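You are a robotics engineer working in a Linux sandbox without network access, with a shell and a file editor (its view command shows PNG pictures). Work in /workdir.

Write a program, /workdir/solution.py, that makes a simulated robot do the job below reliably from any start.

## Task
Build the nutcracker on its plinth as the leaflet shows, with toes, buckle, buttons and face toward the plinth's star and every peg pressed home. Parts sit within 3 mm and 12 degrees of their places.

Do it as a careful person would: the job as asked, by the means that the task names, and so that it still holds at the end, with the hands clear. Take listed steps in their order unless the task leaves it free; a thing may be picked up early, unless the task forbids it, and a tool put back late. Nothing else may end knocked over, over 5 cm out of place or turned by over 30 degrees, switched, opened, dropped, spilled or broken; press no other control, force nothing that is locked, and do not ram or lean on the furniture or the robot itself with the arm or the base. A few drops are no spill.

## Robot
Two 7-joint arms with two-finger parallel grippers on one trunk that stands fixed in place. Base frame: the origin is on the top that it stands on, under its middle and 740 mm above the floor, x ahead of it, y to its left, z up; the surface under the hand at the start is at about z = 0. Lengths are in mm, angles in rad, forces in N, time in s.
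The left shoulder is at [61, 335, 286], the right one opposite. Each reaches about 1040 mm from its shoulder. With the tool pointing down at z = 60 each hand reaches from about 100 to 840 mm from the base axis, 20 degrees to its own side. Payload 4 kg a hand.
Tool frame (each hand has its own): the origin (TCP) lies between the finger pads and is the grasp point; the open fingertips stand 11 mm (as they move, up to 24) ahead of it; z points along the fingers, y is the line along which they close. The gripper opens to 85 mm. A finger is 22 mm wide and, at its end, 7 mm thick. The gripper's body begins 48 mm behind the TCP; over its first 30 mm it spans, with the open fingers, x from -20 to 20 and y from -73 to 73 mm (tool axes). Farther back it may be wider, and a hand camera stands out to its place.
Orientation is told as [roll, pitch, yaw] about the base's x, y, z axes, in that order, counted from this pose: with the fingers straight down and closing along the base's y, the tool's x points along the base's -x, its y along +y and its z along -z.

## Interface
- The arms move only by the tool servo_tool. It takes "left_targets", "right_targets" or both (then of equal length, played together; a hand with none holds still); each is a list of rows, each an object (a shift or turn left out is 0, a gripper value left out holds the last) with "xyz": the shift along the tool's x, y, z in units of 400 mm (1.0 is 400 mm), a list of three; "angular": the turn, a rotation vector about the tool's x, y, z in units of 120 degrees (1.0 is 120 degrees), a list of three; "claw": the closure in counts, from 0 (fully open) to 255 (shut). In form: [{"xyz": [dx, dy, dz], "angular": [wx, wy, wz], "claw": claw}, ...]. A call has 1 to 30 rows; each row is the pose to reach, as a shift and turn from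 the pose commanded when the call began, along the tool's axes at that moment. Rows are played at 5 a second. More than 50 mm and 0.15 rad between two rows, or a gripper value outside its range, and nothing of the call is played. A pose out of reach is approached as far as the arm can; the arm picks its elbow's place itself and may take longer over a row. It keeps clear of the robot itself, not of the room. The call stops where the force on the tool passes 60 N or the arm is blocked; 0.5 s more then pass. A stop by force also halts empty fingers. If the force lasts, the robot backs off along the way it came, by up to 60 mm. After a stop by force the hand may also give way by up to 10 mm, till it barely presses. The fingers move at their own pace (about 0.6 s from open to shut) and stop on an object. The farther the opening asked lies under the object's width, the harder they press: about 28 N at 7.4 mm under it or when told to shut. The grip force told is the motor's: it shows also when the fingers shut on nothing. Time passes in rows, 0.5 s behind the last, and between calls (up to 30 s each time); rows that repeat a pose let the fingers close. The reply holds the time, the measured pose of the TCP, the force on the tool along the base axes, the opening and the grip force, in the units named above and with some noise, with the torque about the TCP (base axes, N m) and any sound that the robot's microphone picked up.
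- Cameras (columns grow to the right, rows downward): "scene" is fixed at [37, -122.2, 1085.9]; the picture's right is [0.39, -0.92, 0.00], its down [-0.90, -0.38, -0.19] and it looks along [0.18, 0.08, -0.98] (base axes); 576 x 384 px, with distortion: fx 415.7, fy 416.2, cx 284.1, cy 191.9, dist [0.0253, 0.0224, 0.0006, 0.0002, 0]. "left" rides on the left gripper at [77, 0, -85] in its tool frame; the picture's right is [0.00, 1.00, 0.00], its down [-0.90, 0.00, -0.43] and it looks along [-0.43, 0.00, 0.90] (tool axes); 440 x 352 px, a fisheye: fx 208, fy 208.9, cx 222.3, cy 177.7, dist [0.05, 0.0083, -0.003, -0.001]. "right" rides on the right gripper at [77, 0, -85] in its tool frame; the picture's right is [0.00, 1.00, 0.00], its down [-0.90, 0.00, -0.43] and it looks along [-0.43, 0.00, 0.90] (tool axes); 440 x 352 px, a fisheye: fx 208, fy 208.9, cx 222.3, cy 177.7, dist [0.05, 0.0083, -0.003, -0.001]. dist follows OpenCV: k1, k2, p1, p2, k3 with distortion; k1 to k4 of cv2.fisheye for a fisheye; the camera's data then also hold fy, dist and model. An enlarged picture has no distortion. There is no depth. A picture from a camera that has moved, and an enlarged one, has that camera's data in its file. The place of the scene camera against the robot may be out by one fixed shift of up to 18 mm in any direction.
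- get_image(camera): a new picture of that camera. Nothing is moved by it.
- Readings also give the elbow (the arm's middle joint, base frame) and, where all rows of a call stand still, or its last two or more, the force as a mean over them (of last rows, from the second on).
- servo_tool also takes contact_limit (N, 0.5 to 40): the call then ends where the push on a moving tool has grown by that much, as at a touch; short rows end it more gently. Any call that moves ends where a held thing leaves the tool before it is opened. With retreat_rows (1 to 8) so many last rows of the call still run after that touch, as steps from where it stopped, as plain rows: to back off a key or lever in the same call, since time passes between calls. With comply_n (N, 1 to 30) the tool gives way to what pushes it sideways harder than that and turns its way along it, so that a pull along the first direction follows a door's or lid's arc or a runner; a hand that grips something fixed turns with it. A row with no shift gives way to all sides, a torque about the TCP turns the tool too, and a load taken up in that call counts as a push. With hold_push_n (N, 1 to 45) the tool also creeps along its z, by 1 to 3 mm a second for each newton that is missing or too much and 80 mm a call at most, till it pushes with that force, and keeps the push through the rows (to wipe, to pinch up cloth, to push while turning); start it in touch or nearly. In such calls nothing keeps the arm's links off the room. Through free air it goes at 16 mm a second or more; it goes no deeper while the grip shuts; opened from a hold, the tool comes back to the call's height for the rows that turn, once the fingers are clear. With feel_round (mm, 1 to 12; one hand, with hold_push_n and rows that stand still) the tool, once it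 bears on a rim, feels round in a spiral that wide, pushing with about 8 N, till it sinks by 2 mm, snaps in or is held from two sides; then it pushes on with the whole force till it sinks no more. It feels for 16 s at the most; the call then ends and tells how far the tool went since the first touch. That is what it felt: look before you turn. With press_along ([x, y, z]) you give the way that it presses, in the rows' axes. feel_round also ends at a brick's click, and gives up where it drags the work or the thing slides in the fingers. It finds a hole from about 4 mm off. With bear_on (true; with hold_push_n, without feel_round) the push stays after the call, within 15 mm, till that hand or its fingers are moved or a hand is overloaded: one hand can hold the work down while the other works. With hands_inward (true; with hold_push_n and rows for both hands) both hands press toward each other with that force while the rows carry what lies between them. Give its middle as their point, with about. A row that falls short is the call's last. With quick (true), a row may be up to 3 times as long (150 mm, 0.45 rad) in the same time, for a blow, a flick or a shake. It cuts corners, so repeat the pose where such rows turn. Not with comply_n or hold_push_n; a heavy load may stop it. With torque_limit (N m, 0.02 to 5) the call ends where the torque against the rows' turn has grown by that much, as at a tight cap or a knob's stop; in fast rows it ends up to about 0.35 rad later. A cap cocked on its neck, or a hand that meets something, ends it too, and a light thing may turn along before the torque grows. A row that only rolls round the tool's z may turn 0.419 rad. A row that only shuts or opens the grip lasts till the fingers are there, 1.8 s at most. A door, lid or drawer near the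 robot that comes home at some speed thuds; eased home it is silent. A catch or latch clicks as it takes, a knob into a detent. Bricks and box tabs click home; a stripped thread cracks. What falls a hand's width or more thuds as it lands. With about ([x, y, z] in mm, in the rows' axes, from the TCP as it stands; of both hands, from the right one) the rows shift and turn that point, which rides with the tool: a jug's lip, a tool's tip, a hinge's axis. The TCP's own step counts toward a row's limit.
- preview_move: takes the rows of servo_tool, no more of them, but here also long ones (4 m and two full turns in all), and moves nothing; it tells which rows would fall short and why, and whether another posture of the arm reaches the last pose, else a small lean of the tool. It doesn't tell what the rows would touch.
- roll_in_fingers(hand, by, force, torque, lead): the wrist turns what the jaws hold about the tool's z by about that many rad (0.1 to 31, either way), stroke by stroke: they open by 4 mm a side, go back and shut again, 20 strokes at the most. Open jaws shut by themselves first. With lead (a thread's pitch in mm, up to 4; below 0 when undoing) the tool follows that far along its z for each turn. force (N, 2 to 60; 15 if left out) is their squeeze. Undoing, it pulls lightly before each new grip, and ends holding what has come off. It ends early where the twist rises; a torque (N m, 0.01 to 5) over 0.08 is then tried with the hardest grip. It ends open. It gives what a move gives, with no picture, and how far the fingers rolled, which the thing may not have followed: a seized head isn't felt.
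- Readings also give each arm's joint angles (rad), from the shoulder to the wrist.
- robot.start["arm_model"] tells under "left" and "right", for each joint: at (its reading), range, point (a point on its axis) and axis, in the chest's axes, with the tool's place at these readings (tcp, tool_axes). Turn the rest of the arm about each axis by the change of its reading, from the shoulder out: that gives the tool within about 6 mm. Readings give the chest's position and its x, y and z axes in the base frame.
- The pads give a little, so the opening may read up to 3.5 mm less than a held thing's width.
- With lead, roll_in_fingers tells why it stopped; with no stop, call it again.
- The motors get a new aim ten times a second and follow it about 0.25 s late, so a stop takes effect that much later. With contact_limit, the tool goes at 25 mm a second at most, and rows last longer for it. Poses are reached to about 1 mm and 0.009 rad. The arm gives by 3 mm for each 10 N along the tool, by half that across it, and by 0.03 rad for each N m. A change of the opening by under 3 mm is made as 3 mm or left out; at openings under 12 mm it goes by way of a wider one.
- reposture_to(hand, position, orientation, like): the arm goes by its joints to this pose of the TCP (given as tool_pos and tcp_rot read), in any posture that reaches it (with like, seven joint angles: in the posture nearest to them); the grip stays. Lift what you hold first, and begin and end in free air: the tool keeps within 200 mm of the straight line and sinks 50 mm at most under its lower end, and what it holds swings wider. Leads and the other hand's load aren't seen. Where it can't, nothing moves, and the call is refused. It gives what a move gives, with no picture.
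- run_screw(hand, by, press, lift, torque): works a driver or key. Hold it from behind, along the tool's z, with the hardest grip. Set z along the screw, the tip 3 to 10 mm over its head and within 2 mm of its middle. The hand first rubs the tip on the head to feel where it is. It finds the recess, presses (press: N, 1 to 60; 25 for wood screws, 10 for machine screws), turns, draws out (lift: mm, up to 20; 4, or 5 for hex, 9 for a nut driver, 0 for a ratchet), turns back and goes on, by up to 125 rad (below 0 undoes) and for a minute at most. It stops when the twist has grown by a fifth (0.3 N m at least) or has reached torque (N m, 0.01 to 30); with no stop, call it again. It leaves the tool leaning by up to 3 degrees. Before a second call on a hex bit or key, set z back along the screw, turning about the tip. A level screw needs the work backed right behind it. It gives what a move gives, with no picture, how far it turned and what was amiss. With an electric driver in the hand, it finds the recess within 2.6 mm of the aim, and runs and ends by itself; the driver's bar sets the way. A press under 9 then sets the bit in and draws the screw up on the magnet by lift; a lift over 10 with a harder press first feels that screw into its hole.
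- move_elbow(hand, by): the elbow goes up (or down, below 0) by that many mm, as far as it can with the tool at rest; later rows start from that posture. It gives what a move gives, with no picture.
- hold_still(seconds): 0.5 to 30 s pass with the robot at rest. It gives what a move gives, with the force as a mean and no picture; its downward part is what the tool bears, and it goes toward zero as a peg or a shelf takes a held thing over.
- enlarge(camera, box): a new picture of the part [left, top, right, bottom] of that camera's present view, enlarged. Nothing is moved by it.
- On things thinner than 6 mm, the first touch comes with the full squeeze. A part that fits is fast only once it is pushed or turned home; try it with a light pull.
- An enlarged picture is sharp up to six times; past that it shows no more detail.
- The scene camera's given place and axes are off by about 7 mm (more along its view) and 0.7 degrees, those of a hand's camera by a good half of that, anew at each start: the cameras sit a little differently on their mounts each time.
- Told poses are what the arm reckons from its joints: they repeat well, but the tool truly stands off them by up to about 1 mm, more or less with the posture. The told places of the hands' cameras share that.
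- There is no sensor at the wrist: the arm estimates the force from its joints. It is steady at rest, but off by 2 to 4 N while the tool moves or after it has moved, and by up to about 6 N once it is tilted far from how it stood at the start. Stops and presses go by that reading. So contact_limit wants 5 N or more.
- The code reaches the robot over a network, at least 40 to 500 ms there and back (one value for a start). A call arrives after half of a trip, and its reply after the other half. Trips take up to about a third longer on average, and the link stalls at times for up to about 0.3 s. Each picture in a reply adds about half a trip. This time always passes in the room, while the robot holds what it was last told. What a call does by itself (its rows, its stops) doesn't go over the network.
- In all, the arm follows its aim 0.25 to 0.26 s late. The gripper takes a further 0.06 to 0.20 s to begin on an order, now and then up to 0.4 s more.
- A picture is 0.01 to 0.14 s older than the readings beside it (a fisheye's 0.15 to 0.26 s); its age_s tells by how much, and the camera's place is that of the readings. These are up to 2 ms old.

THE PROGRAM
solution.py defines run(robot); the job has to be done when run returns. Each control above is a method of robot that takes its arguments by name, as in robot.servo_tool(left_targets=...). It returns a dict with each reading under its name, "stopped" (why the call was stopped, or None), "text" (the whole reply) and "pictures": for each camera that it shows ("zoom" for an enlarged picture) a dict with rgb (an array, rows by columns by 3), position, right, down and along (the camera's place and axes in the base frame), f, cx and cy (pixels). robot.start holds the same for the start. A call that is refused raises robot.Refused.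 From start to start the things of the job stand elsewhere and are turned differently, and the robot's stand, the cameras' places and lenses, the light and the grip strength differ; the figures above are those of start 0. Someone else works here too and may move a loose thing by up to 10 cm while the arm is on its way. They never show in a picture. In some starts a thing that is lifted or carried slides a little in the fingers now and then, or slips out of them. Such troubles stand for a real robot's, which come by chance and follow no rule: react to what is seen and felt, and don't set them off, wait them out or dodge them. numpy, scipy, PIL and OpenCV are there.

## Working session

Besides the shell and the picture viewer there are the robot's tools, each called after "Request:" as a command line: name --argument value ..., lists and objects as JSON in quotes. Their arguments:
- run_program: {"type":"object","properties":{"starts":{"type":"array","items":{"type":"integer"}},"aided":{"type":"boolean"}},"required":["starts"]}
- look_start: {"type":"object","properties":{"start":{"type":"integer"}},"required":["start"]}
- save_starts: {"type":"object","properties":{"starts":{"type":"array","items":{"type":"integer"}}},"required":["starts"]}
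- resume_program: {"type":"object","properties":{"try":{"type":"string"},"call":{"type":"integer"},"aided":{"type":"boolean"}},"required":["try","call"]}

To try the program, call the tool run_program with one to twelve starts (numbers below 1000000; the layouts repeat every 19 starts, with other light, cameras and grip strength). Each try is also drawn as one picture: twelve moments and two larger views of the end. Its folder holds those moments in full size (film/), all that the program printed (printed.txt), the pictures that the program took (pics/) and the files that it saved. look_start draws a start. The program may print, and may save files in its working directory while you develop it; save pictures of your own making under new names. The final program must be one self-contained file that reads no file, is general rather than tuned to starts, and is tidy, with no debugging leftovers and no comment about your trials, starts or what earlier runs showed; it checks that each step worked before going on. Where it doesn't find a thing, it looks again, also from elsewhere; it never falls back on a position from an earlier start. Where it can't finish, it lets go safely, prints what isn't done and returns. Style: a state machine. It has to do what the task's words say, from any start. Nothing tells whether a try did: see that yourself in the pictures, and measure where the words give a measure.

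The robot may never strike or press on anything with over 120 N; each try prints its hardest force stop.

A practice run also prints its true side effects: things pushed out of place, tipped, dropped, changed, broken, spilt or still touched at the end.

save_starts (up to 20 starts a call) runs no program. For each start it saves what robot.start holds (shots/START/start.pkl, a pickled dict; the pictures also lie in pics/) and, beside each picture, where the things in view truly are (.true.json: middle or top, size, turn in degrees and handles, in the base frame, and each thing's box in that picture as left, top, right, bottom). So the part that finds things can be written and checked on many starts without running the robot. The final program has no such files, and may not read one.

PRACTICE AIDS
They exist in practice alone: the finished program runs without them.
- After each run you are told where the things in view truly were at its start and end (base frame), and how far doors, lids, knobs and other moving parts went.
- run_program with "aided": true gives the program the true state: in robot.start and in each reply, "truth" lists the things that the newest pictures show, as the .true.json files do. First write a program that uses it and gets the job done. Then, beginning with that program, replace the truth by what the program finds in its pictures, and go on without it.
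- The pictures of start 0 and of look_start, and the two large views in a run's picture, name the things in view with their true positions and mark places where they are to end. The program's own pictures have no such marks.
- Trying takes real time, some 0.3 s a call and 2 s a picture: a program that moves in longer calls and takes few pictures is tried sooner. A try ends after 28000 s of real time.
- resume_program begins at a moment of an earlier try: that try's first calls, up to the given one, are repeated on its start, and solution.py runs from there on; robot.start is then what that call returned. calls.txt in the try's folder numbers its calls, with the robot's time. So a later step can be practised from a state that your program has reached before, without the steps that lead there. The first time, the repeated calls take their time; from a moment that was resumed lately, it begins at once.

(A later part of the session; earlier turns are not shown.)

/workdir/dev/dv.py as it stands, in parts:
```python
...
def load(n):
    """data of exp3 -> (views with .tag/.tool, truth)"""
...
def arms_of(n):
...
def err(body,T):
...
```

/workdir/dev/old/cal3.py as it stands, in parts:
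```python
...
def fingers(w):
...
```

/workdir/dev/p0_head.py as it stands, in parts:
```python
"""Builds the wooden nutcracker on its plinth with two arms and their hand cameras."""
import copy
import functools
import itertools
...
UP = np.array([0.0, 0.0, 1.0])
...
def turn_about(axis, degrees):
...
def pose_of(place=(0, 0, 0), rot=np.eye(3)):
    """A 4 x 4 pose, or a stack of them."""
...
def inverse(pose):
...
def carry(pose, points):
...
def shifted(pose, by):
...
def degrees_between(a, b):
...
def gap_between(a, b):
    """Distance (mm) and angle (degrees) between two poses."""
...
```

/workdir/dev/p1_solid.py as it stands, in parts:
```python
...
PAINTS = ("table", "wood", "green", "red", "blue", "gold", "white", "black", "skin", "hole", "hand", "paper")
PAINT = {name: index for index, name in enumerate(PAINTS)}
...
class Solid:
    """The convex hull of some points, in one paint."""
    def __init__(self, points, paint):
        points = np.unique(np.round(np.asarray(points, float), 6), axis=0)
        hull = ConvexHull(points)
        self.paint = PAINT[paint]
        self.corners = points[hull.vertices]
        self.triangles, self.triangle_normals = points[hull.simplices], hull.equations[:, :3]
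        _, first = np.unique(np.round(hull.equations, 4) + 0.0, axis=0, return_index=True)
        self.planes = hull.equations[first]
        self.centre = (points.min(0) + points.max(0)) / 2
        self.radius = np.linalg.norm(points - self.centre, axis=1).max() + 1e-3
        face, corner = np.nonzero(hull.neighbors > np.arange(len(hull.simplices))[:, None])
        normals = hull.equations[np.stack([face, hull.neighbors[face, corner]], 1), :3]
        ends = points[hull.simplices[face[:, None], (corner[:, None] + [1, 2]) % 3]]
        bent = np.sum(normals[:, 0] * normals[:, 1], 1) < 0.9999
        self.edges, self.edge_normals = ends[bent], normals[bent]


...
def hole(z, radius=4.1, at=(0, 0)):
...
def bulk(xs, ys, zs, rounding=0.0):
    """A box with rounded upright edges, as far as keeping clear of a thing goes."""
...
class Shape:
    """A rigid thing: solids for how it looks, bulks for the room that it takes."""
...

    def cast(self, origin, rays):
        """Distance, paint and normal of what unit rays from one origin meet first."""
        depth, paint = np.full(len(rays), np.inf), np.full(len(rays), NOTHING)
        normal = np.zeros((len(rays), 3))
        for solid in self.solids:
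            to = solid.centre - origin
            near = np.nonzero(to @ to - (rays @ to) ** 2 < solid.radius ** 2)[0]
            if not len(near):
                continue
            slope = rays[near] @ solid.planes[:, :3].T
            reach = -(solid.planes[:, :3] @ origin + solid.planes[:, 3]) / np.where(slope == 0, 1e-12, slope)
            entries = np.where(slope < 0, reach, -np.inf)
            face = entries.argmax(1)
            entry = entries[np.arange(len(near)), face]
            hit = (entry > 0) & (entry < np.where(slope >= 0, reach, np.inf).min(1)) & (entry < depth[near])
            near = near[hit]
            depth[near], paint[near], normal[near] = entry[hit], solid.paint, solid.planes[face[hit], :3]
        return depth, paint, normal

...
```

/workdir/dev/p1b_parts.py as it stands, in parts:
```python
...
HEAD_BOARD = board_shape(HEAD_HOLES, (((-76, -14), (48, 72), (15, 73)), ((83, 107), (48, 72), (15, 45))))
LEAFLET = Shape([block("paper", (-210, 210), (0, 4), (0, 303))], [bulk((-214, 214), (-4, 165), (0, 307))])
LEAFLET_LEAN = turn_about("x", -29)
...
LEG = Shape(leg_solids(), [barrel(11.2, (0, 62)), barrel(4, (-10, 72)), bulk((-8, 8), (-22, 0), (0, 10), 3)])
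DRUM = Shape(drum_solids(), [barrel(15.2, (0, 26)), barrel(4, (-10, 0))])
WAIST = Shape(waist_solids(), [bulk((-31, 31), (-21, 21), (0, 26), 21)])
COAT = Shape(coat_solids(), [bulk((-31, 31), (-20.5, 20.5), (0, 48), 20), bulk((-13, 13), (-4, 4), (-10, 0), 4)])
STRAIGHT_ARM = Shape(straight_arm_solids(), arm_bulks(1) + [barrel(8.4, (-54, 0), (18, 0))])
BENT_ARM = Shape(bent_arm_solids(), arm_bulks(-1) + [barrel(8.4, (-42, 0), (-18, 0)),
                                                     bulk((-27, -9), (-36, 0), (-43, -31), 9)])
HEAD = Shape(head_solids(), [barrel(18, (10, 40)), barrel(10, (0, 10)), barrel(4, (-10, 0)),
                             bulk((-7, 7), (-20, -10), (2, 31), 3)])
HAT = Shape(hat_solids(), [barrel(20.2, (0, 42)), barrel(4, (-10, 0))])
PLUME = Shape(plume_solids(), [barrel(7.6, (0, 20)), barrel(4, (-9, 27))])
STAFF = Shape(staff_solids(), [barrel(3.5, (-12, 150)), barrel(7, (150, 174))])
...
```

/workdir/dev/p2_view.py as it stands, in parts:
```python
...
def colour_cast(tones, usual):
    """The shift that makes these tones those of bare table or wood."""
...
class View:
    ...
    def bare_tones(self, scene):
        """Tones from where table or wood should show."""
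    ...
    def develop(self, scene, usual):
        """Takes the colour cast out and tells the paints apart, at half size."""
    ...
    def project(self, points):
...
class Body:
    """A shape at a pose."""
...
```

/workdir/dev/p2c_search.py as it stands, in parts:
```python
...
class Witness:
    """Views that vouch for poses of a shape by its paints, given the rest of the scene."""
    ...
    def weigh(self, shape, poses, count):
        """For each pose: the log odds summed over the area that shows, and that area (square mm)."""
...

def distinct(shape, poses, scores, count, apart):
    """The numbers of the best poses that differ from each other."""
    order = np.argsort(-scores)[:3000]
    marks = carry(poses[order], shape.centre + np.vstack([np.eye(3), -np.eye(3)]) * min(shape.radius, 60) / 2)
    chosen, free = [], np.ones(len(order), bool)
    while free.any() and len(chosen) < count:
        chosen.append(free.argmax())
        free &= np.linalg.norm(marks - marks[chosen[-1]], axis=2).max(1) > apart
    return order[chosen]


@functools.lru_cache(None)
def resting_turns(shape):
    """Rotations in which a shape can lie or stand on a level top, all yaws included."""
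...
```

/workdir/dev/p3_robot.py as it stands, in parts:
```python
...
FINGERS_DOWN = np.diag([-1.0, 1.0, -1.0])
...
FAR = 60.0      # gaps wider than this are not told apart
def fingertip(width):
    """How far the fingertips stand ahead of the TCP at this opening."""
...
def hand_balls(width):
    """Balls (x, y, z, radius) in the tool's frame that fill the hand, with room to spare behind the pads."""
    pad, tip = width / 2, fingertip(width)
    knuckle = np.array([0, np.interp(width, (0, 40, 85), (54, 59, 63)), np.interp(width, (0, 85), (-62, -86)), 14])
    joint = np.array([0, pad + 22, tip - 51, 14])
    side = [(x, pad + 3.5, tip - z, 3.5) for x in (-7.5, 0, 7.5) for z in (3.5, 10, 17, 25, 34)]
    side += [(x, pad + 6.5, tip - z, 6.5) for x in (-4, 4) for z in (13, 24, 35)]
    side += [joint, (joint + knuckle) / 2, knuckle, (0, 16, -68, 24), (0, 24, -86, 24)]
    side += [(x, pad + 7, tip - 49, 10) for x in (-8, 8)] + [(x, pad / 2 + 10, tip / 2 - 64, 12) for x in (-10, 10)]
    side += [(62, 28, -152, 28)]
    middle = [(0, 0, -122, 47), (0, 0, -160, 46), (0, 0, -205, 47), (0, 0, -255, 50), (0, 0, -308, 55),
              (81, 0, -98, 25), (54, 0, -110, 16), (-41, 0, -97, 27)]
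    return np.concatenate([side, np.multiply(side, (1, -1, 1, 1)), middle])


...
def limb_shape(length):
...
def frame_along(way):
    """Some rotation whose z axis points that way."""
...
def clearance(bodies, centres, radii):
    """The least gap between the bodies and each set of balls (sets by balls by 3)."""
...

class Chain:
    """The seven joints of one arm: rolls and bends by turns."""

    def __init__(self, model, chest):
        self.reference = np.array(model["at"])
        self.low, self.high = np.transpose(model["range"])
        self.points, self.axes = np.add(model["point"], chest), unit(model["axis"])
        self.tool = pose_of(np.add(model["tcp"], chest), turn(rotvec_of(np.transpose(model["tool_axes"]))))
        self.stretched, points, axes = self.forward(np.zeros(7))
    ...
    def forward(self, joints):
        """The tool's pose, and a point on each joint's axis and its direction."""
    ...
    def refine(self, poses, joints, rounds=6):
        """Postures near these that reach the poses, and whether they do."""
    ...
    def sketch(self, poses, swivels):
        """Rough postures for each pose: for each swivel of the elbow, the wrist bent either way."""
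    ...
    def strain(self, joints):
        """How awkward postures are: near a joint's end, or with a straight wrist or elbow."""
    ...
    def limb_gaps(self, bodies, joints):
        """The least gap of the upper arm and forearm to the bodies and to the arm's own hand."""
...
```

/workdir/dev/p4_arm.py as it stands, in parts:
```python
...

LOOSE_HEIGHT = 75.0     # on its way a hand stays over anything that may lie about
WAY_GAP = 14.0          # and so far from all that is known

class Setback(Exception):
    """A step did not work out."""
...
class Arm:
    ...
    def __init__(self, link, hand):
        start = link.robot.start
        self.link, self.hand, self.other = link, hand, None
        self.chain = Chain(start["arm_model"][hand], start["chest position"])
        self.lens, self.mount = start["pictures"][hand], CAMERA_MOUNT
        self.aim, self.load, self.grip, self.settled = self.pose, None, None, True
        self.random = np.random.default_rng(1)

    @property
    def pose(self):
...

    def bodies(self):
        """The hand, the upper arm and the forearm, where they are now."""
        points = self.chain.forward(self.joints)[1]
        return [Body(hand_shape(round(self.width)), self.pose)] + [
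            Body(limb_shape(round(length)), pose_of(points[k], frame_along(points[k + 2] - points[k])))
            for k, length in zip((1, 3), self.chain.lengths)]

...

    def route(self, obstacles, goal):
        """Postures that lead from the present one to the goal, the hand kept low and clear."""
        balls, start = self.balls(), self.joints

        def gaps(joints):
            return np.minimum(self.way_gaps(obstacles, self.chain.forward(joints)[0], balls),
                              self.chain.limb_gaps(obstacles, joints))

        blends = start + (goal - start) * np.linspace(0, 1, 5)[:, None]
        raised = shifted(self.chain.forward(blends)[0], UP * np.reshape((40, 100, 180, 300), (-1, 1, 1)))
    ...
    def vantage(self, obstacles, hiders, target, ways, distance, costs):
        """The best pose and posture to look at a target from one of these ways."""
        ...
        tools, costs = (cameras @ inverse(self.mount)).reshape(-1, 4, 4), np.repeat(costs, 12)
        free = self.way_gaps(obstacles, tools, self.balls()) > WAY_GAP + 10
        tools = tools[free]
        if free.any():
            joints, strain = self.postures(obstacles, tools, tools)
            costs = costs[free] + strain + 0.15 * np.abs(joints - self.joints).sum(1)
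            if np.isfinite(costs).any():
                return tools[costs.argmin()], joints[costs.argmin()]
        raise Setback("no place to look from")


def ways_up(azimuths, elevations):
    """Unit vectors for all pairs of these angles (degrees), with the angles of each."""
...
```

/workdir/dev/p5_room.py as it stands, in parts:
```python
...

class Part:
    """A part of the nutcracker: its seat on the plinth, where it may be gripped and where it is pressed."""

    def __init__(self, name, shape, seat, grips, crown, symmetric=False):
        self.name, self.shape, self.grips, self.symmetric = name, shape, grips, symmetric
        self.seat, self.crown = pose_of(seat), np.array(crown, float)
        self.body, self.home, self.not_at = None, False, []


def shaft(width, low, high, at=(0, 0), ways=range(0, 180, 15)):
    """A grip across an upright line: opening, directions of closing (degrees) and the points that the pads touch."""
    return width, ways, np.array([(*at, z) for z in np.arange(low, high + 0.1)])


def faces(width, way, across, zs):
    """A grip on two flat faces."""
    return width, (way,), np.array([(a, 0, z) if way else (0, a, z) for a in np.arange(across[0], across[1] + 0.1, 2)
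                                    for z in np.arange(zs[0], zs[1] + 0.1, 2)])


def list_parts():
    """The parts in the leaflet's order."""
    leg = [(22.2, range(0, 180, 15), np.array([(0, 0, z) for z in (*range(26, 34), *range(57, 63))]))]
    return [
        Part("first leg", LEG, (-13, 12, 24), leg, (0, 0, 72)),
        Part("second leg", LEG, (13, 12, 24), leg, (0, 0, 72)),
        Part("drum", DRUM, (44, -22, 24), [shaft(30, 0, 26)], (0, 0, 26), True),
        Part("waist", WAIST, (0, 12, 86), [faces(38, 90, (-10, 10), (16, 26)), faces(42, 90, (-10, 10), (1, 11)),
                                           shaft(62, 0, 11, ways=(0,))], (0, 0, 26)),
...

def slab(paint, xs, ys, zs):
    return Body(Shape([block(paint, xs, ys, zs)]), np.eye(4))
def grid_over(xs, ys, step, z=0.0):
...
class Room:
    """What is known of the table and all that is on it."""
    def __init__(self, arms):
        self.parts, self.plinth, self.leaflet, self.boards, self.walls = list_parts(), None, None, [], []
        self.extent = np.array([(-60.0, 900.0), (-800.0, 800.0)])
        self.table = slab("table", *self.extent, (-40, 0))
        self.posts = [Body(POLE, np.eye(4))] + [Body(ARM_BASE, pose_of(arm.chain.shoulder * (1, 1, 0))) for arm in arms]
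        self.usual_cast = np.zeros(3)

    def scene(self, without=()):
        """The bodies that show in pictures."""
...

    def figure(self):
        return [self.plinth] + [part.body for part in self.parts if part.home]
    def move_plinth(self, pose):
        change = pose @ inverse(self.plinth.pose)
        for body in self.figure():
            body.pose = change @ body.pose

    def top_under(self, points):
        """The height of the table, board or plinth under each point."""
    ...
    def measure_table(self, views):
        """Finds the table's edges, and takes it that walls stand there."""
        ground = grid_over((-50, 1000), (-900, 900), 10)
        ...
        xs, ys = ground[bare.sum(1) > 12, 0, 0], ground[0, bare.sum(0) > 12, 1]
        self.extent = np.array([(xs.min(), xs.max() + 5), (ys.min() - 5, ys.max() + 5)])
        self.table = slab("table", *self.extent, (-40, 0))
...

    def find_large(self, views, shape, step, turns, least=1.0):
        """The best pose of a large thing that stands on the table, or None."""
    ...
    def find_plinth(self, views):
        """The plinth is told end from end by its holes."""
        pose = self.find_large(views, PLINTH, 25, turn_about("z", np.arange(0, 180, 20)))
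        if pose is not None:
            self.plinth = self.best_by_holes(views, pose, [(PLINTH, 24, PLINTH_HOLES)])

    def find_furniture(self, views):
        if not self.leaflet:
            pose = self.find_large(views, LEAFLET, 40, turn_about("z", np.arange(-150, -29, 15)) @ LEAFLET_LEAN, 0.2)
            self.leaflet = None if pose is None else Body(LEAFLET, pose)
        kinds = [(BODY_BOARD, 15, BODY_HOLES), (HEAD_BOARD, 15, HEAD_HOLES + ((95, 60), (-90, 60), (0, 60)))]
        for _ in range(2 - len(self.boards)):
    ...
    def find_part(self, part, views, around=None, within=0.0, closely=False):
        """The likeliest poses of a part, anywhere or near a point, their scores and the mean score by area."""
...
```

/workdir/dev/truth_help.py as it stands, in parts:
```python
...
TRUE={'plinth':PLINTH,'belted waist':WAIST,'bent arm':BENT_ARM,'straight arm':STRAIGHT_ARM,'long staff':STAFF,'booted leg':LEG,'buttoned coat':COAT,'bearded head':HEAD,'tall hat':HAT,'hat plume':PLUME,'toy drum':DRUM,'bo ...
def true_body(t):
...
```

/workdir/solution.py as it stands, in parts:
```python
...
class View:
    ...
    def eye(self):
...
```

View /workdir/v/a.png

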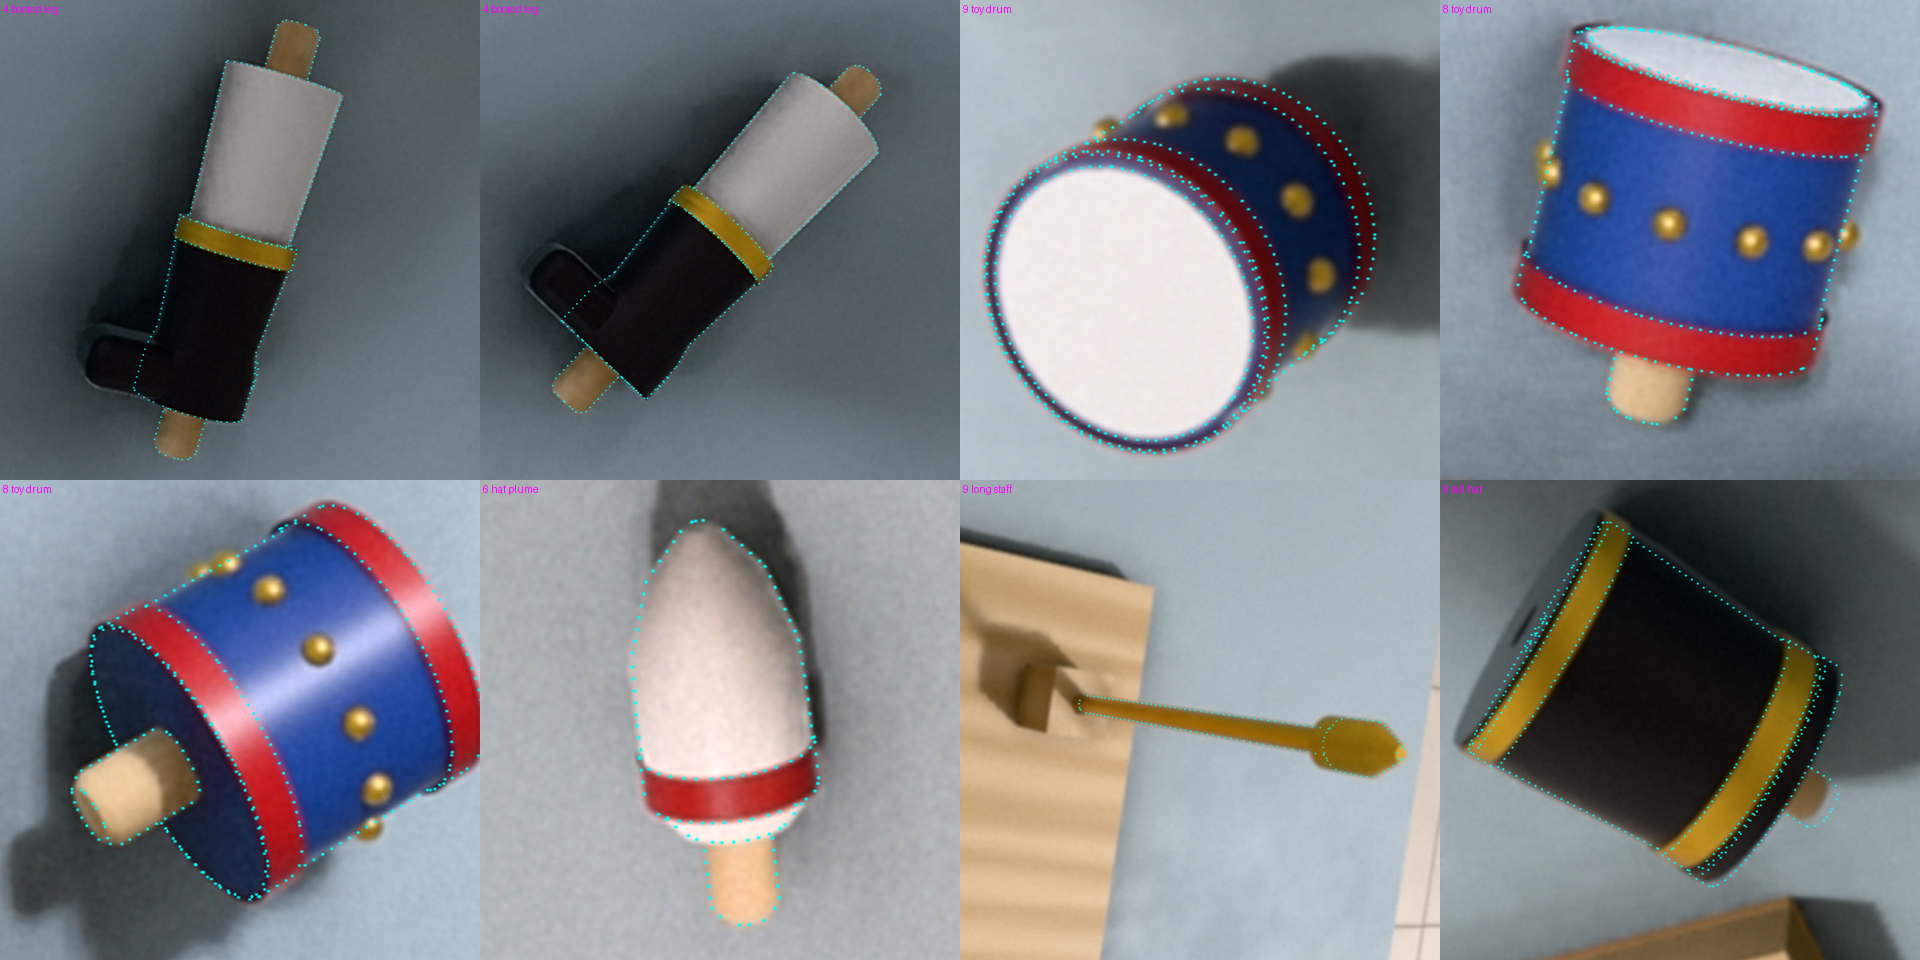

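```bash
cd /workdir/dev; python3 - <<'E'
s=open('p1_solid.py').read()
s=s.replace('''        self.paint = PAINT[paint]
''','''        self.paint, self.volume = PAINT[paint], hull.volume
''')
s=s.replace('''    def cast(self, origin, rays):''','''    def joined(self, other, shift):
        """This shape with another one fixed to it."""
        return Shape(self.solids + [Solid(s.corners + shift, PAINTS[s.paint]) for s in other.solids],
                     self.bulks + [(centre + shift, half, rounding) for centre, half, rounding in other.bulks])

    def cast(self, origin, rays):''')
open('p1_solid.py','w').write(s)

s=open('p1b_parts.py').read()
s=s.replace('[bulk((-214, 214), (-4, 165), (0, 307))]','[bulk((-218, 218), (-8, 165), (0, 311))]')
open('p1b_parts.py','w').write(s)

s=open('p3_robot.py').read()
s=s.replace('''    side += [(x, pad + 6.5, tip - z, 6.5)''','''    side += [(x, pad + y, tip - 0.5, 0.6) for x in (-10.5, 10.5) for y in (0.6, 6.5)]
    side += [(x, pad + 6.5, tip - z, 6.5)''')
s=s.replace('''@functools.lru_cache(None)
def hand_shape(width):''','''def balls_for(widths, shape=None, grips=None):
    """For each opening the hand's balls, and behind them those of a shape held at each grip."""
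    balls = np.array([hand_balls(round(width)) for width in np.clip(widths, 0, 85)])
    if shape is None:
        return balls
    skin = carry(grips, shape.skin(40)[0])
    return np.concatenate([balls, np.concatenate([skin, np.full(skin.shape[:-1] + (1,), 3.0)], -1)], 1)


@functools.lru_cache(None)
def hand_shape(width):''')
s=s.replace('''class Chain:''','''def gaps_at(bodies, tools, balls):
    """The least gap between the bodies and balls that ride on the tool, at each of its poses."""
    return clearance(bodies, carry(tools, balls[..., :3]), balls[..., 3])


def tightness(gaps):
    """What it costs to work in so little room."""
    return np.where(gaps > 1.5, (np.maximum(7 - gaps, 0) / 4) ** 2, np.inf)


def backed(tools, by):
    """Tool poses drawn back along the fingers."""
    return shifted(tools, -tools[..., :3, 2] * np.asarray(by)[..., None])


class Chain:''')
open('p3_robot.py','w').write(s)

s=open('p4_arm.py').read()
a=s.index('    def bodies(self):'); b=s.index('    def route(self')
s=s[:a]+'''    def bodies(self, joints=None):
        """The hand, the upper arm and the forearm, in the present posture or another."""
        tool, points, _ = self.chain.forward(self.joints if joints is None else joints)
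        return [Body(hand_shape(round(self.width)), self.pose if joints is None else tool)] + [
            Body(limb_shape(round(length)), pose_of(points[k], frame_along(points[k + 2] - points[k])))
            for k, length in zip((1, 3), self.chain.lengths)]

    def held(self):
        return [Body(self.load, self.pose @ self.grip)] if self.load else []

    def balls(self):
        """Balls in the tool's frame that fill the hand and its load."""
        return balls_for([self.width], self.load, self.grip[None] if self.load else None)[0]

    def way_gaps(self, obstacles, tools, balls):
        """The room that the hand has at these poses on a way through the air."""
        lowest = (carry(tools, balls[..., :3])[..., 2] - balls[..., 3]).min(-1)
        return np.minimum(gaps_at(obstacles, tools, balls), lowest - self.floor + WAY_GAP)

    def posture_gaps(self, obstacles, joints):
        return np.minimum(self.way_gaps(obstacles, self.chain.forward(joints)[0], self.balls()),
                          self.chain.limb_gaps(obstacles, joints))

    def climb(self, obstacles, tools, balls):
        """The poses raised till they are in free air, and the least gap of the hand on the way up."""
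        tools, least, low = tools.copy(), np.full(len(tools), FAR), np.arange(len(tools))
        for _ in range(24):
            low = low[self.way_gaps(obstacles, tools[low], balls[low]) < WAY_GAP + 5]
            if not len(low):
                break
            least[low] = np.minimum(least[low], gaps_at(obstacles, tools[low], balls[low, :len(hand_balls(0))]))
            tools[low, 2, 3] += 15
        least[low] = 0
        return tools, least

    def postures(self, obstacles, inner, *outers):
        """For straight ways from inner poses to outer ones: the best postures at all of these, and their cost."""
        first, fine = self.chain.refine(inner[:, None], self.chain.sketch(inner, (0, 25, -25, 50, -50)), 4)
        joints = np.repeat(first[:, :, None], 1 + len(outers), 2)
        costs = np.where(fine, np.array([0, 0.3, 0.3, 1, 1] * 2) + 0.03 * np.abs(first - self.joints).sum(-1), np.inf)
        worst = np.zeros(costs.shape)
        for number, poses in enumerate((inner, *outers)):
            which, kind = np.nonzero(np.isfinite(costs + worst))
            if len(which):
                there, fine = self.chain.refine(poses[which], first[which, kind], 6 if number else 1)
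                joints[which, kind, number], gaps = there, self.chain.limb_gaps(obstacles, there)
                cost = (np.maximum(40 - gaps, 0) / 40 + self.chain.strain(there)
                        + np.maximum(np.abs(there - first[which, kind]).max(1) - 0.6, 0) * 4)
                worst[which, kind] = np.maximum(worst[which, kind], np.where(fine & (gaps > WAY_GAP), cost, np.inf))
        return joints[np.arange(len(inner)), (costs + worst).argmin(1)], (costs + worst).min(1)

'''+s[b:]
s=s.replace('''        balls, start = self.balls(), self.joints

        def gaps(joints):
            return np.minimum(self.way_gaps(obstacles, self.chain.forward(joints)[0], balls),
                              self.chain.limb_gaps(obstacles, joints))

''','''        start, gaps = self.joints, functools.partial(self.posture_gaps, obstacles)
''')
s=s.replace('''            joints, strain = self.postures(obstacles, tools, tools)
            costs = costs[free] + strain + 0.15 * np.abs(joints - self.joints).sum(1)
            if np.isfinite(costs).any():
                return tools[costs.argmin()], joints[costs.argmin()]''','''            joints, strain = self.postures(obstacles, tools)
            costs = costs[free] + strain + 0.15 * np.abs(joints[:, 0] - self.joints).sum(1)
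            if np.isfinite(costs).any():
                return tools[costs.argmin()], joints[costs.argmin(), 0]''')
s=s.replace('''        free = self.way_gaps(obstacles, tools, self.balls()) > WAY_GAP + 10
        tools = tools[free]
        if free.any():''','''        free = np.nonzero(self.way_gaps(obstacles, tools, self.balls()) > WAY_GAP + 10)[0]
        free = free[np.argsort(costs[free])[:300]]
        tools = tools[free]
        if len(free):''')
s=s.replace('''        self.random = np.random.default_rng(1)
''','''        self.floor, self.way_out, self.random = LEAFLET_HEIGHT, [], np.random.default_rng(1)
''')
s=s.replace('''LOOSE_HEIGHT = 75.0     # on its way a hand stays over anything that may lie about
WAY_GAP = 14.0          # and so far from all that is known''','''LEAFLET_HEIGHT = 275.0  # until the table is surveyed, a hand on its way stays this high,
LOOSE_HEIGHT = 75.0     # then over anything that may lie about,
WAY_GAP = 14.0          # and so far from all that is known''')
open('p4_arm.py','w').write(s)

s=open('p5_room.py').read()
a=s.index('class Part:'); b=s.index('def slab(')
s=s[:a]+'''class Part:
    """A part of the nutcracker: its seats on the plinth, the stops on its way there, and where it is pressed."""

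    def __init__(self, name, shape, seats, crown, peg_length=10.0, leads=((0, 0, 22),), symmetric=False):
        self.name, self.shape, self.seats, self.symmetric = name, shape, seats, symmetric
        self.crown, self.peg_length, self.leads = np.array(crown, float), peg_length, np.array(leads, float)
        self.body, self.home, self.not_at = None, False, []


def list_parts():
    """The parts in the leaflet's order. The legs share their seats."""
    feet = [(-13, 12, 24), (13, 12, 24)]
    return [
        Part("first leg", LEG, feet, (0, 0, 72)),
        Part("second leg", LEG, feet, (0, 0, 72)),
        Part("drum", DRUM, [(44, -22, 24)], (0, 0, 26), symmetric=True),
        Part("waist", WAIST, [(0, 12, 86)], (0, 0, 26)),
        Part("coat", COAT, [(0, 12, 112)], (0, 0, 48)),
        Part("straight arm", STRAIGHT_ARM, [(23, 12, 160)], (1, 0, 6), 11.5, [(4, 0, 23)]),
        Part("bent arm", BENT_ARM, [(-23, 12, 160)], (-1, 0, 6), 11.5, [(-4, 0, 23)]),
        Part("head", HEAD, [(0, 12, 160)], (0, 0, 40)),
        Part("hat", HAT, [(0, 12, 200)], (0, 0, 42), symmetric=True),
        Part("plume", PLUME, [(0, 12, 242)], (0, 0, 27), 9, symmetric=True),
        Part("staff", STAFF, [(-41, -15, 24)], (0, 0, 174), 12, [(0, 0, 128), (0, 0, 22)], True),
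    ]


'''+s[b:]
s=s.replace('''        self.parts, self.plinth, self.leaflet, self.boards, self.walls = list_parts(), None, None, [], []
        self.extent = np.array([(-60.0, 900.0), (-800.0, 800.0)])
        self.table = slab("table", *self.extent, (-40, 0))
''','''        self.parts, self.figure, self.leaflet, self.boards = list_parts(), None, None, []
        self.set_table(np.array([(-50.0, 650.0), (-550.0, 550.0)]))
''')
s=s.replace('''    def scene(self, without=()):''','''    def set_table(self, extent):
        """Takes it that walls stand at the table's far edge and sides."""
        self.extent, self.table = extent, slab("table", *extent, (-40, 0))
        (_, back), (right, left), wide = *extent, (-1500, 1500)
        self.walls = [slab("paper", xs, ys, (-40, 2000)) for xs, ys in (
            ((back - 8, 1500), wide), (wide, (left - 8, 1500)), (wide, (-1500, right + 8)))]

    def scene(self, without=()):''')
a=s.index('    def figure(self):'); b=s.index('    def top_under')
s=s[:a]+'''    def fix(self, part, seat):
        """Makes a part one with the figure."""
        self.figure.shape = self.figure.shape.joined(part.shape, seat)
        part.body, part.home = None, True
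        part.seats.remove(seat)

'''+s[b:]
s=s.replace('self.plinth','self.figure')
a=s.index("        self.extent = np.array([(xs.min()"); b=s.index('    def find_large')
s=s[:a]+'''        self.set_table(np.array([(xs.min(), xs.max() + 5), (ys.min() - 5, ys.max() + 5)]))

'''+s[b:]
s=s.replace('''"""Finds the table's edges, and takes it that walls stand there."""''','''"""Finds the table's edges."""''')
s=s.replace('''            self.leaflet = None if pose is None else Body(LEAFLET, pose)
''','''            if pose is not None:
                leaflet = Body(LEAFLET, pose)
                fit([copy.copy(view) for view in views], [leaflet], [(15, 15, 2, 0.5, 0.5, 4)], self.scene(),
                    (25, 16, 10, 6, 3), (3, 0.1))
                self.leaflet = leaflet
''')
s+='''
    def find_parts(self, views, parts, around=None, within=0.0):
        """Roughly finds parts, the large and plain ones first, and once more with the others known."""
        for part in sorted(parts, key=lambda part: -part.shape.skin(200)[3]) * (2 if around is None else 1):
            poses, _, quality = self.find_part(part, views, around, within)
            if quality > 0.8:
                part.body = Body(part.shape, poses[0])
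            elif around is None:
                part.body = None

    def sinking(self, body):
        """How deep a body lies in the table or a board, but for a peg in a hole."""
        points = carry(body.pose, body.shape.skin(200)[0])
        if body.pose[2, 2] > 0.99 and points[:, 2].min() > 0:
            return 0.0
        return max((self.top_under(points) - points[:, 2]).max(), 0.0)

    def pin_down(self, part, views, around, within):
        """Finds a part's exact pose in close views. Returns by how much it beats the same pose
        turned half round, or None if the part is not there."""
        shape, scene = part.shape, self.scene([part.body])
        poses, scores, quality = self.find_part(part, views, around, within, closely=True)
        if quality < 1.0:
            return None
        witness = Witness(views, scene)
        trials = [judge(witness, scene, shape, pose) for pose in poses[distinct(shape, poses, scores, 4, 3)]]
        for spins in ((), (45, 90, 135, 180, 225, 270, 315), (180,)) if not part.symmetric else ((),):
            trials.sort(key=lambda trial: 150 * max(self.sinking(trial.body) - 2, 0) - trial.score)
            best = trials[0]
            turned = [judge(witness, scene, shape, best.body.pose @ pose_of(rot=turn_about("z", spin))) for spin in spins]
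            trials += turned
        if best.share < 0.45 or best.quality < 1.0:
            return None
        part.body = best.body
        return best.score - turned[0].score if turned else np.inf
'''
open('p5_room.py','w').write(s)

s=open('p2c_search.py').read()
s=s.replace('''def distinct(''','''Trial = collections.namedtuple("Trial", "body score share quality")


def judge(witness, scene, shape, pose, slack=(4, 4, 4, 8, 8, 8)):
    """Fits a shape by its edges from a rough pose, and weighs edges and paints together."""
    body = Body(shape, pose)
    hits, count = fit([copy.copy(view) for view in witness.views], [body], [slack], scene,
                      view_slack=(0.5, 0.1))[0][0].sum(0)
    (odds,), (area,) = witness.weigh(shape, body.pose[None], 700)
    return Trial(body, odds + 14 * (hits - 0.3 * count), hits / (count + 10), odds / (area + 30))


def distinct(''')
open('p2c_search.py','w').write(s)
s=open('p0_head.py').read()
s=s.replace('import copy\n','import collections\nimport copy\n')
open('p0_head.py','w').write(s)
E
cat > p6_plan.py <<'E'


# ---------------------------------------------------------------- grasps

PICK_SPARE, RELEASE_SPARE = 12.0, 9.0     # how much wider than a part the hand opens
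GRASP = np.dtype([("tool", float, (4, 4)), ("width", float), ("back", float), ("cost", float), ("family", int)])


def pad_holds(points, normals, trim):
    """Where the pads can hold a skin that is given in the tool's axes, with its small trimmings apart:
    the TCP's place, the width between the pads and how poor a hold it is."""
    x, y, z = np.float32(points[np.abs(normals[:, 1]) > 0.4].T)
    facing = normals[np.abs(normals[:, 1]) > 0.4, 1]
    across, tip = (np.float32(a.reshape(-1, 1)) for a in np.meshgrid(
        np.arange(np.floor(x.min() / 3.5), x.max() / 3.5 + 1) * 3.5, np.arange(z.min() + 4, z.max() + 24, 3)))
    inside = np.minimum(11 - np.abs(x - across), 18.75 - np.abs(z - tip + 18.75))
    some = (inside > 1).sum(1) > 8
    across, tip, inside = across[some], tip[some], inside[some]
    trimmed = (np.abs(trim[:, 0] - across) < 12) & (np.abs(trim[:, 2] - tip + 18.75) < 20)
    sides, costs = [], 0
    for side in (1, -1):
        face = np.where(inside > -1.5, side * y, -99).max(1)
        touch = np.float32((inside > 0.8) & (side * y > face[:, None] - 0.6) & (side * facing > 0.93))
        count, *sums = (touch @ np.c_[np.ones(len(x)), x, z, x * x + z * z]).T
        middle = np.transpose(sums[:2]) / (count[:, None] + 1e-9)
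        spread = np.sqrt(np.maximum(sums[2] / (count + 1e-9) - np.sum(middle ** 2, 1), 0.01))
        proud = np.where(trimmed, side * trim[:, 1], -99).max(1, initial=-99) - face
        costs = costs + np.where(count > 2, 3.5 / spread + 0.25 * np.maximum(proud - 1, 0), np.inf)
        sides.append((face, middle, spread))
    (front, front_middle, front_spread), (rear, rear_middle, rear_spread) = sides
    costs[np.linalg.norm(front_middle - rear_middle, axis=1) > 1 + 0.4 * np.minimum(front_spread, rear_spread)] = np.inf
    costs += np.linalg.norm(front_middle - np.c_[across, tip - 16], axis=1) / 40
    widths = np.clip(front + rear, 0, 85)
    return np.c_[across, (front - rear) / 2, tip[:, 0] - fingertip(widths)], widths, costs


@functools.lru_cache(None)
def grasps_of(shape, symmetric):
    """Tool poses in a shape's frame at which the hand holds it, closing across its upright axis."""
    core = Shape([solid for solid in shape.solids if solid.volume > 300])
    points, normals = core.skin(1500)[:2]
    trim = np.concatenate([np.zeros((0, 3))] + [s.corners for s in shape.solids if s.volume <= 300])
    found = []
    for way, tilt in itertools.product([0] if symmetric else range(0, 180, 15), range(-120, 121, 15)):
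        rot = turn_about("z", way) @ turn_about("y", tilt) @ FINGERS_DOWN
        places, widths, costs = pad_holds(points @ rot, normals @ rot, trim @ rot)
        fine = np.isfinite(costs) & (widths < 85 - PICK_SPARE)
        if not fine.any():
            continue
        tools, widths, costs = pose_of(places[fine] @ rot.T, rot), widths[fine], costs[fine]
        behind = balls_for(widths)[:, hand_balls(0)[:, 3] > 7]
        costs[gaps_at([Body(shape, np.eye(4))], tools, behind) < 1] = np.inf
        while costs.min() < 3.5:
            tool, width = tools[costs.argmin()], widths[costs.argmin()]
            x, _, z = carry(inverse(tool), points).T
            found.append((tool, width, fingertip(width) + 12 - z[np.abs(x) < 16].min(), costs.min(), way * 1000 + tilt))
            costs[np.linalg.norm(tools[:, :3, 3] - tool[:3, 3], axis=1) < 4.5] = np.inf
    found, copies = np.array(found, GRASP), []
    for spin, flip in itertools.product(range(0, 180, 15) if symmetric else [0], (0, 180)):
        copies.append(found.copy())
        copies[-1]["tool"] = pose_of(rot=turn_about("z", spin)) @ found["tool"] @ pose_of(rot=turn_about("z", flip))
        copies[-1]["family"] += spin * 1000 + flip * 10000
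    return np.concatenate(copies)


def leaning(tools):
    """What it costs to work with the fingers so far from straight down."""
    return (degrees_between(tools[..., :3, 2], -UP) / 70) ** 2


def close_costs(obstacles, poses, grasps, spare):
    """What the tightness costs at these grasps on parts at these poses: shut, opened and backing off."""
    tools = poses @ grasps["tool"]
    gaps = np.where(leaning(tools) < 2.5, FAR, 0.0)
    for wider, share in ((0, 0), (spare, 0), (spare, 0.35), (spare, 0.7), (spare, 1)):
        k = np.nonzero(gaps > 1.5)[0]
        if len(k):
            gaps[k] = np.minimum(gaps[k], gaps_at(obstacles, backed(tools[k], grasps["back"][k] * share),
                                                  balls_for(grasps["width"][k] + wider)))
    return tightness(gaps) + leaning(tools)


def best_of_families(costs, families, count):
    """The numbers of the cheapest member of each family, for so many families."""
    order = np.argsort(costs)[:np.isfinite(costs).sum()]
    return order[np.sort(np.unique(families[order], return_index=True)[1])][:count]


Way = collections.namedtuple("Way", "inner loaded empty joints cost")


def ways_to(arm, obstacles, shape, poses, grasps, spare, leads=0.0):
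    """The arm's ways to grasps on parts at these poses: the tool's pose there and where it is
    in free air with the part and without it, the postures at all three, and the cost."""
    inner = poses @ grasps["tool"]
    loaded, loaded_gaps = arm.climb(obstacles, shifted(inner, leads),
                                    balls_for(grasps["width"], shape, inverse(grasps["tool"])))
    empty, empty_gaps = arm.climb(obstacles, backed(inner, grasps["back"] + 10), balls_for(grasps["width"] + spare))
    joints, costs = arm.postures(obstacles, inner, loaded, empty)
    return Way(inner, loaded, empty, joints, costs + tightness(np.minimum(loaded_gaps, empty_gaps)) / 3)


Goal = collections.namedtuple("Goal", "pose lead cost seat")
Plan = collections.namedtuple("Plan", "cost arm grasp goal pick place")


class Planner:
    """Chooses the hand, the grasp and the goal for a part, the idle arm taken to be parked."""

    def __init__(self, room):
        self.room, self.random = room, np.random.default_rng(2)

    def seats(self, part):
        figure = self.room.figure.pose
        return [Goal(figure @ pose_of(seat, turn_about("z", spin)), figure[:3, :3] @ part.leads[0], 0.0, seat)
                for seat in part.seats for spin in (range(0, 360, 15) if part.symmetric else [0])]

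    def resting_places(self, part, arms):
        """Free places to lay a part down so that it can be taken for its seat from there."""
        room, grasps, goals = self.room, grasps_of(part.shape, part.symmetric), []
        obstacles, seat = room.obstacles([part.body]), self.seats(part)[0]
        seating = grasps["cost"] + close_costs(obstacles, seat.pose, grasps, RELEASE_SPARE)
        grasps, seating = grasps[np.isfinite(seating)], seating[np.isfinite(seating)]
        spots = grid_over((220, 480), (-480, 480), 20).reshape(-1, 3)
        spots[:, 2] = room.top_under(spots)
        free = np.minimum(clearance(obstacles, spots[:, None] + UP * 65, 0), FAR)
        rim = spots[:, None] + ways_up(np.arange(0, 360, 45), [0])[0] * (part.shape.radius + 15)
        free += np.min([clearance(obstacles, rim + UP * 65, 0), np.where(np.ptp(room.top_under(rim), axis=1), 0, FAR)], 0)
        for arm in arms:
            side = np.sign(arm.chain.shoulder[1])
            spot = spots[np.argmax(free - np.linalg.norm(spots - (330, side * 200, 0), axis=1) / 15
                                   + self.random.random(len(spots)) * 5)]
            for rot in resting_turns(part.shape)[:len(resting_turns(part.shape)) // 18]:
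                if abs(rot[2, 2]) < 0.25 or (part.shape is WAIST and rot[2, 2] > 0.99):
                    lying = pose_of(-rot @ part.shape.centre * (1, 1, 0) - UP * (part.shape.corners @ rot[2]).min(), rot)
                    onward = seating + close_costs([room.table], shifted(lying, (300, 0, 0)), grasps, PICK_SPARE)
                    goals += [Goal(pose_of(spot, turn_about("z", yaw)) @ lying, UP * 12, 2 + onward.min(initial=np.inf), None)
                              for yaw in range(0, 360, 30)]
        return [goal for goal in goals if np.isfinite(goal.cost)]

    def choose(self, part, arms, grasps, goals, picking):
        """The cheapest plan to bring a part to one of the goals by one of the grasps, or None."""
        obstacles = self.room.obstacles([part.body])
        costs = grasps["cost"] + (close_costs(obstacles, part.body.pose, grasps, PICK_SPARE) if picking else 0)
        grasps, costs = grasps[np.isfinite(costs)], costs[np.isfinite(costs)]
        if not len(grasps) or not goals:
            return None
        poses, leads, extras = (np.array(column) for column in list(zip(*goals))[:3])
        g, k = (index.ravel() for index in np.indices((len(grasps), len(goals))))
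        costs = costs[g] + extras[k] + self.random.random(len(g)) * 0.1
        hopeful = np.argsort(costs + leaning(poses[k] @ grasps["tool"][g]) + self.random.random(len(g)) * 2)[:6000]
        g, k = g[hopeful], k[hopeful]
        costs = costs[hopeful] + close_costs(obstacles, poses[k], grasps[g], RELEASE_SPARE)
        chosen = best_of_families(costs, grasps["family"][g] * len(goals) + k, 240)
        g, k, costs, plans = g[chosen], k[chosen], costs[chosen], []
        for arm in arms if len(chosen) else []:
            around, total, pick = obstacles + arm.other.bodies(arm.other.parked[1]), costs, None
            if picking:
                taken, index = np.unique(g, return_inverse=True)
                pick = Way(*(column[index] for column in ways_to(
                    arm, around, part.shape, part.body.pose, grasps[taken], PICK_SPARE)))
                total = total + pick.cost
            near = np.nonzero(np.isfinite(total))[0]
            if len(near):
                place = ways_to(arm, around, part.shape, poses[k[near]], grasps[g[near]], RELEASE_SPARE, leads[k[near]])
                best = np.argmin(total[near] + place.cost)
                n = near[best]
                plans.append(Plan(total[n] + place.cost[best], arm, grasps[g[n]], goals[k[n]],
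                                  pick and Way(*(column[n] for column in pick)), Way(*(column[best] for column in place))))
        return min((plan for plan in plans if np.isfinite(plan.cost)), key=lambda plan: plan.cost, default=None)

    def plan(self, part, arms, grasps, picking):
        """Straight to the seat if that is easy, else by way of laying the part down."""
        plans = [self.choose(part, arms, grasps, self.seats(part), picking)]
        if not plans[0] or plans[0].cost > 9:
            plans.append(self.choose(part, arms, grasps, self.resting_places(part, arms), picking))
        if not any(plans):
            raise Setback("no grasp suits")
        return min(filter(None, plans), key=lambda plan: plan.cost)
E
cat > t_plan.py <<'E'
exec(open('dv.py').read())
_,mounts=pickle.load(open('lab0.pkl','rb'))
for p in list_parts()[1:]:
    t=time.time(); G=grasps_of(p.shape,p.symmetric); print(p.name,len(G),np.unique(np.round(G['width'])),np.percentile(G['cost'],[0,25,50]),round(time.time()-t,1))
for n in map(int,sys.argv[1:]):
    V,T=load(n); S=[v for v in V if v.tag=='survey']; A=arms_of(n); room=Room(A); t=time.time()
    room.usual_cast=colour_cast(np.concatenate([v.bare_tones([slab('table',(80,420),(-480,480),(-30,0))]) for v in S]),np.zeros(3))
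    for v in V: v.pose=v.tool@mounts[n,v.hand]
    for v in S: v.develop(room.scene(),room.usual_cast)
    room.measure_table(S); room.find_plinth(S); room.find_furniture(S)
    L=true_body([t for t in T if 'leaflet' in t['name']][0]); print(n,'leaflet',(room.leaflet.pose-L.pose)[:3,3],gap_between(room.leaflet.pose,L.pose)[1])
    used=[]
    for p in room.parts:
        ts=[t for t in T if TRUE[t['name']] is p.shape and t not in used][0]; used.append(ts); X=np.array(ts['centre'])
        vs=[v.develop(room.scene(),room.usual_cast) for v in V if v.tag==ts['name'] and np.linalg.norm(v.project(X)-220)<40]
        t=time.time(); p.note=(room.pin_down(p,vs,X+[5,5,0],50),time.time()-t)
    for a in A:
        a.floor=LOOSE_HEIGHT; s=np.sign(a.chain.shoulder[1]); w,az,el=ways_up([180,150,210],[80,70]); a.parked=a.vantage(room.obstacles(),[],np.array([330,s*400,0]),w,520,0*el)
    P=Planner(room)
    for p in room.parts:
        t=time.time()
        try: pl=P.plan(p,A,grasps_of(p.shape,p.symmetric),True)
        except Setback as e: print(p.name,e); room.fix(p,p.seats[0]); continue
        g=pl.grasp; print(f"{p.name:12s} m={p.note[0]:5.0f} {err(p.body,T):48s} {pl.arm.hand[0]} c={pl.cost:.1f} g={g['cost']:.1f} w={g['width']:.0f} at={g['tool'][:3,3].round()} lean {degrees_between(pl.pick.inner[:3,2],-UP):.0f}/{degrees_between(pl.place.inner[:3,2],-UP):.0f} {pl.pick.cost:.1f}/{pl.place.cost:.1f} {pl.goal.seat} {p.note[1]:.1f}+{time.time()-t:.1f}s")
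        room.fix(p,pl.goal.seat or p.seats[0])
E
python3 t_plan.py 2 4
```

```text
second leg 22164 [16. 17. 20. 21. 22. 23. 32. 33.] [0.5  2.22 2.62] 1.9
drum 23640 [30.] [0.85 1.34 1.85] 0.3
waist 3116 [38. 39. 42. 43. 57. 58. 59. 60. 61. 62.] [0.78 1.6  1.97] 0.9
coat 5544 [40. 41. 61. 62.] [0.68 1.12 1.41] 1.6
straight arm 12348 [10. 14. 15. 16. 17. 18. 29. 34.] [0.83 1.54 1.87] 1.4
bent arm 4672 [10. 11. 14. 15. 16. 17. 18. 19. 34. 43. 44.] [0.82 1.81 2.14] 1.2
head 16620 [20. 21. 28. 35. 36.] [0.84 1.5  1.89] 1.4
hat 24216 [ 8. 38. 39. 40.] [0.71 2.29 2.49] 0.4
plume 13752 [15.] [1.7  1.92 2.13] 0.4
staff 57864 [ 7. 14.] [0.71 1.26 1.44] 0.8
2 leaflet [ 0.38 -0.85 -1.17] 0.4976751783525213
first leg    m=  946 d=[-0.55  0.52  1.79] tilt 88/89 yaw 122/-46     l c=12.9 g=2.6 w=22 at=[24.  0. 60.] lean 22/10 2.7/0.2 None 0.6+7.3s
second leg   m= 2652 d=[0.22 0.31 0.14] tilt 0/0 yaw -90/-90          r c=3.7 g=2.2 w=22 at=[14.  8. 62.] lean 30/30 0.4/0.6 (13, 12, 24) 0.9+3.3s
drum         m=  inf d=[ 1.15 -0.59  3.19] tilt 0/0 yaw 27/-93        r c=3.9 g=1.4 w=30 at=[ 1. -0. 31.] lean 15/15 1.8/0.4 (44, -22, 24) 0.5+4.0s
waist        m= 1371 d=[-0.56  0.56  0.38] tilt 0/0 yaw 13/13         r c=3.6 g=2.4 w=58 at=[-0. -9. 37.] lean 30/30 0.3/0.5 (0, 12, 86) 1.1+0.4s
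coat         m= 1167 d=[-1.12  0.65  0.38] tilt 0/0 yaw -90/-90       r c=1.3 g=0.7 w=61 at=[-1. -3. 31.] lean 15/15 0.1/0.3 (0, 12, 112) 1.2+0.8s
straight arm m= 8791 d=[-0.71 -0.   -0.31] tilt 1/1 yaw -92/-93       l c=3.0 g=2.3 w=18 at=[21.  0. 14.] lean 14/15 0.3/0.3 (23, 12, 160) 0.8+0.6s
bent arm     m=13373 d=[-0.23  0.33  0.9 ] tilt 2/2 yaw -93/-93       l c=3.0 g=2.3 w=18 at=[-21. -38. -22.] lean 2/0 0.4/0.4 (-23, 12, 160) 0.9+0.6s
head         m= 7243 d=[ 1.13 -0.09  0.15] tilt 89/90 yaw 176/176     l c=6.8 g=1.5 w=35 at=[-17.  17.  25.] lean 1/25 0.7/0.1 None 1.0+5.0s
hat          m=  inf d=[-0.38 -0.61  0.08] tilt 89/89 yaw 82/84       l c=4.0 g=1.0 w=39 at=[12. -3. 14.] lean 3/90 0.4/0.6 (0, 12, 200) 0.5+2.2s
plume no grasp suits
staff        m=  inf d=[-0.83 -1.48  0.97] tilt 1/0 yaw 73/-93        l c=2.6 g=0.9 w=7 at=[ 6. -3. 61.] lean 46/45 0.1/0.4 (-41, -15, 24) 0.3+3.8s
4 leaflet [-1.24 -0.16 -2.26] 0.4306285373593043
first leg    m= 1747 d=[-0.14 -0.2  -0.56] tilt 89/89 yaw -144/-143   r c=8.5 g=1.9 w=22 at=[23.  6. 48.] lean 17/16 0.4/0.3 None 0.8+5.2s
second leg   m= 2225 d=[-0.2  -0.55 -0.35] tilt 90/90 yaw -95/-97     r c=9.2 g=2.6 w=21 at=[25.  0. 51.] lean 17/18 0.4/0.3 None 0.7+3.3s
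drum         m=  inf d=[0.56 3.24 2.97] tilt 0/0 yaw -148/-31         l c=2.5 g=1.3 w=30 at=[-1.  1. 31.] lean 15/15 0.4/0.3 (44, -22, 24) 0.4+2.2s
waist        m=  327 d=[ 0.07 -0.17 -0.17] tilt 0/0 yaw 127/127       l c=2.2 g=1.4 w=38 at=[-4.  0. 42.] lean 15/15 0.3/0.3 (0, 12, 86) 1.0+0.4s
coat         m= 2303 d=[ 0.42 -0.48 -0.71] tilt 30/30 yaw 86/86       r c=2.0 g=0.9 w=62 at=[ 0.  6. 31.] lean 0/30 0.6/0.3 (0, 12, 112) 0.9+0.3s
straight arm m= 8554 d=[ 0.36  0.89 -0.71] tilt 1/1 yaw -91/-90       l c=2.8 g=2.3 w=18 at=[24.  0. 14.] lean 1/0 0.3/0.2 (23, 12, 160) 0.7+0.6s
bent arm     m=12403 d=[-0.2   0.48 -0.04] tilt 2/2 yaw -90/-90       l c=3.0 g=2.1 w=18 at=[-21. -37. -23.] lean 16/15 0.4/0.4 (-23, 12, 160) 0.7+0.5s
head         m= 5859 d=[-0.44  0.61  0.18] tilt 89/90 yaw 1/2         l c=7.2 g=1.8 w=35 at=[ 18. -10.  28.] lean 10/19 0.3/0.4 None 0.9+4.8s
hat          m=  inf d=[ 0.27  0.91 -0.55] tilt 89/89 yaw 81/-92      l c=3.8 g=1.5 w=39 at=[  0. -14.  22.] lean 16/75 0.5/0.4 (0, 12, 200) 0.3+2.4s
plume        m=  inf d=[0.62 0.12 0.04] tilt 1/0 yaw -30/-90          r c=5.5 g=3.0 w=15 at=[ 2.  3. 32.] lean 1/0 2.4/0.2 (0, 12, 242) 0.3+2.7s
staff        m=  inf d=[5.84 5.76 0.24] tilt 5/0 yaw 101/-90          r c=2.7 g=1.1 w=7 at=[ 8. -8. 61.] lean 40/45 0.3/0.4 (-41, -15, 24) 0.3+4.8s
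```

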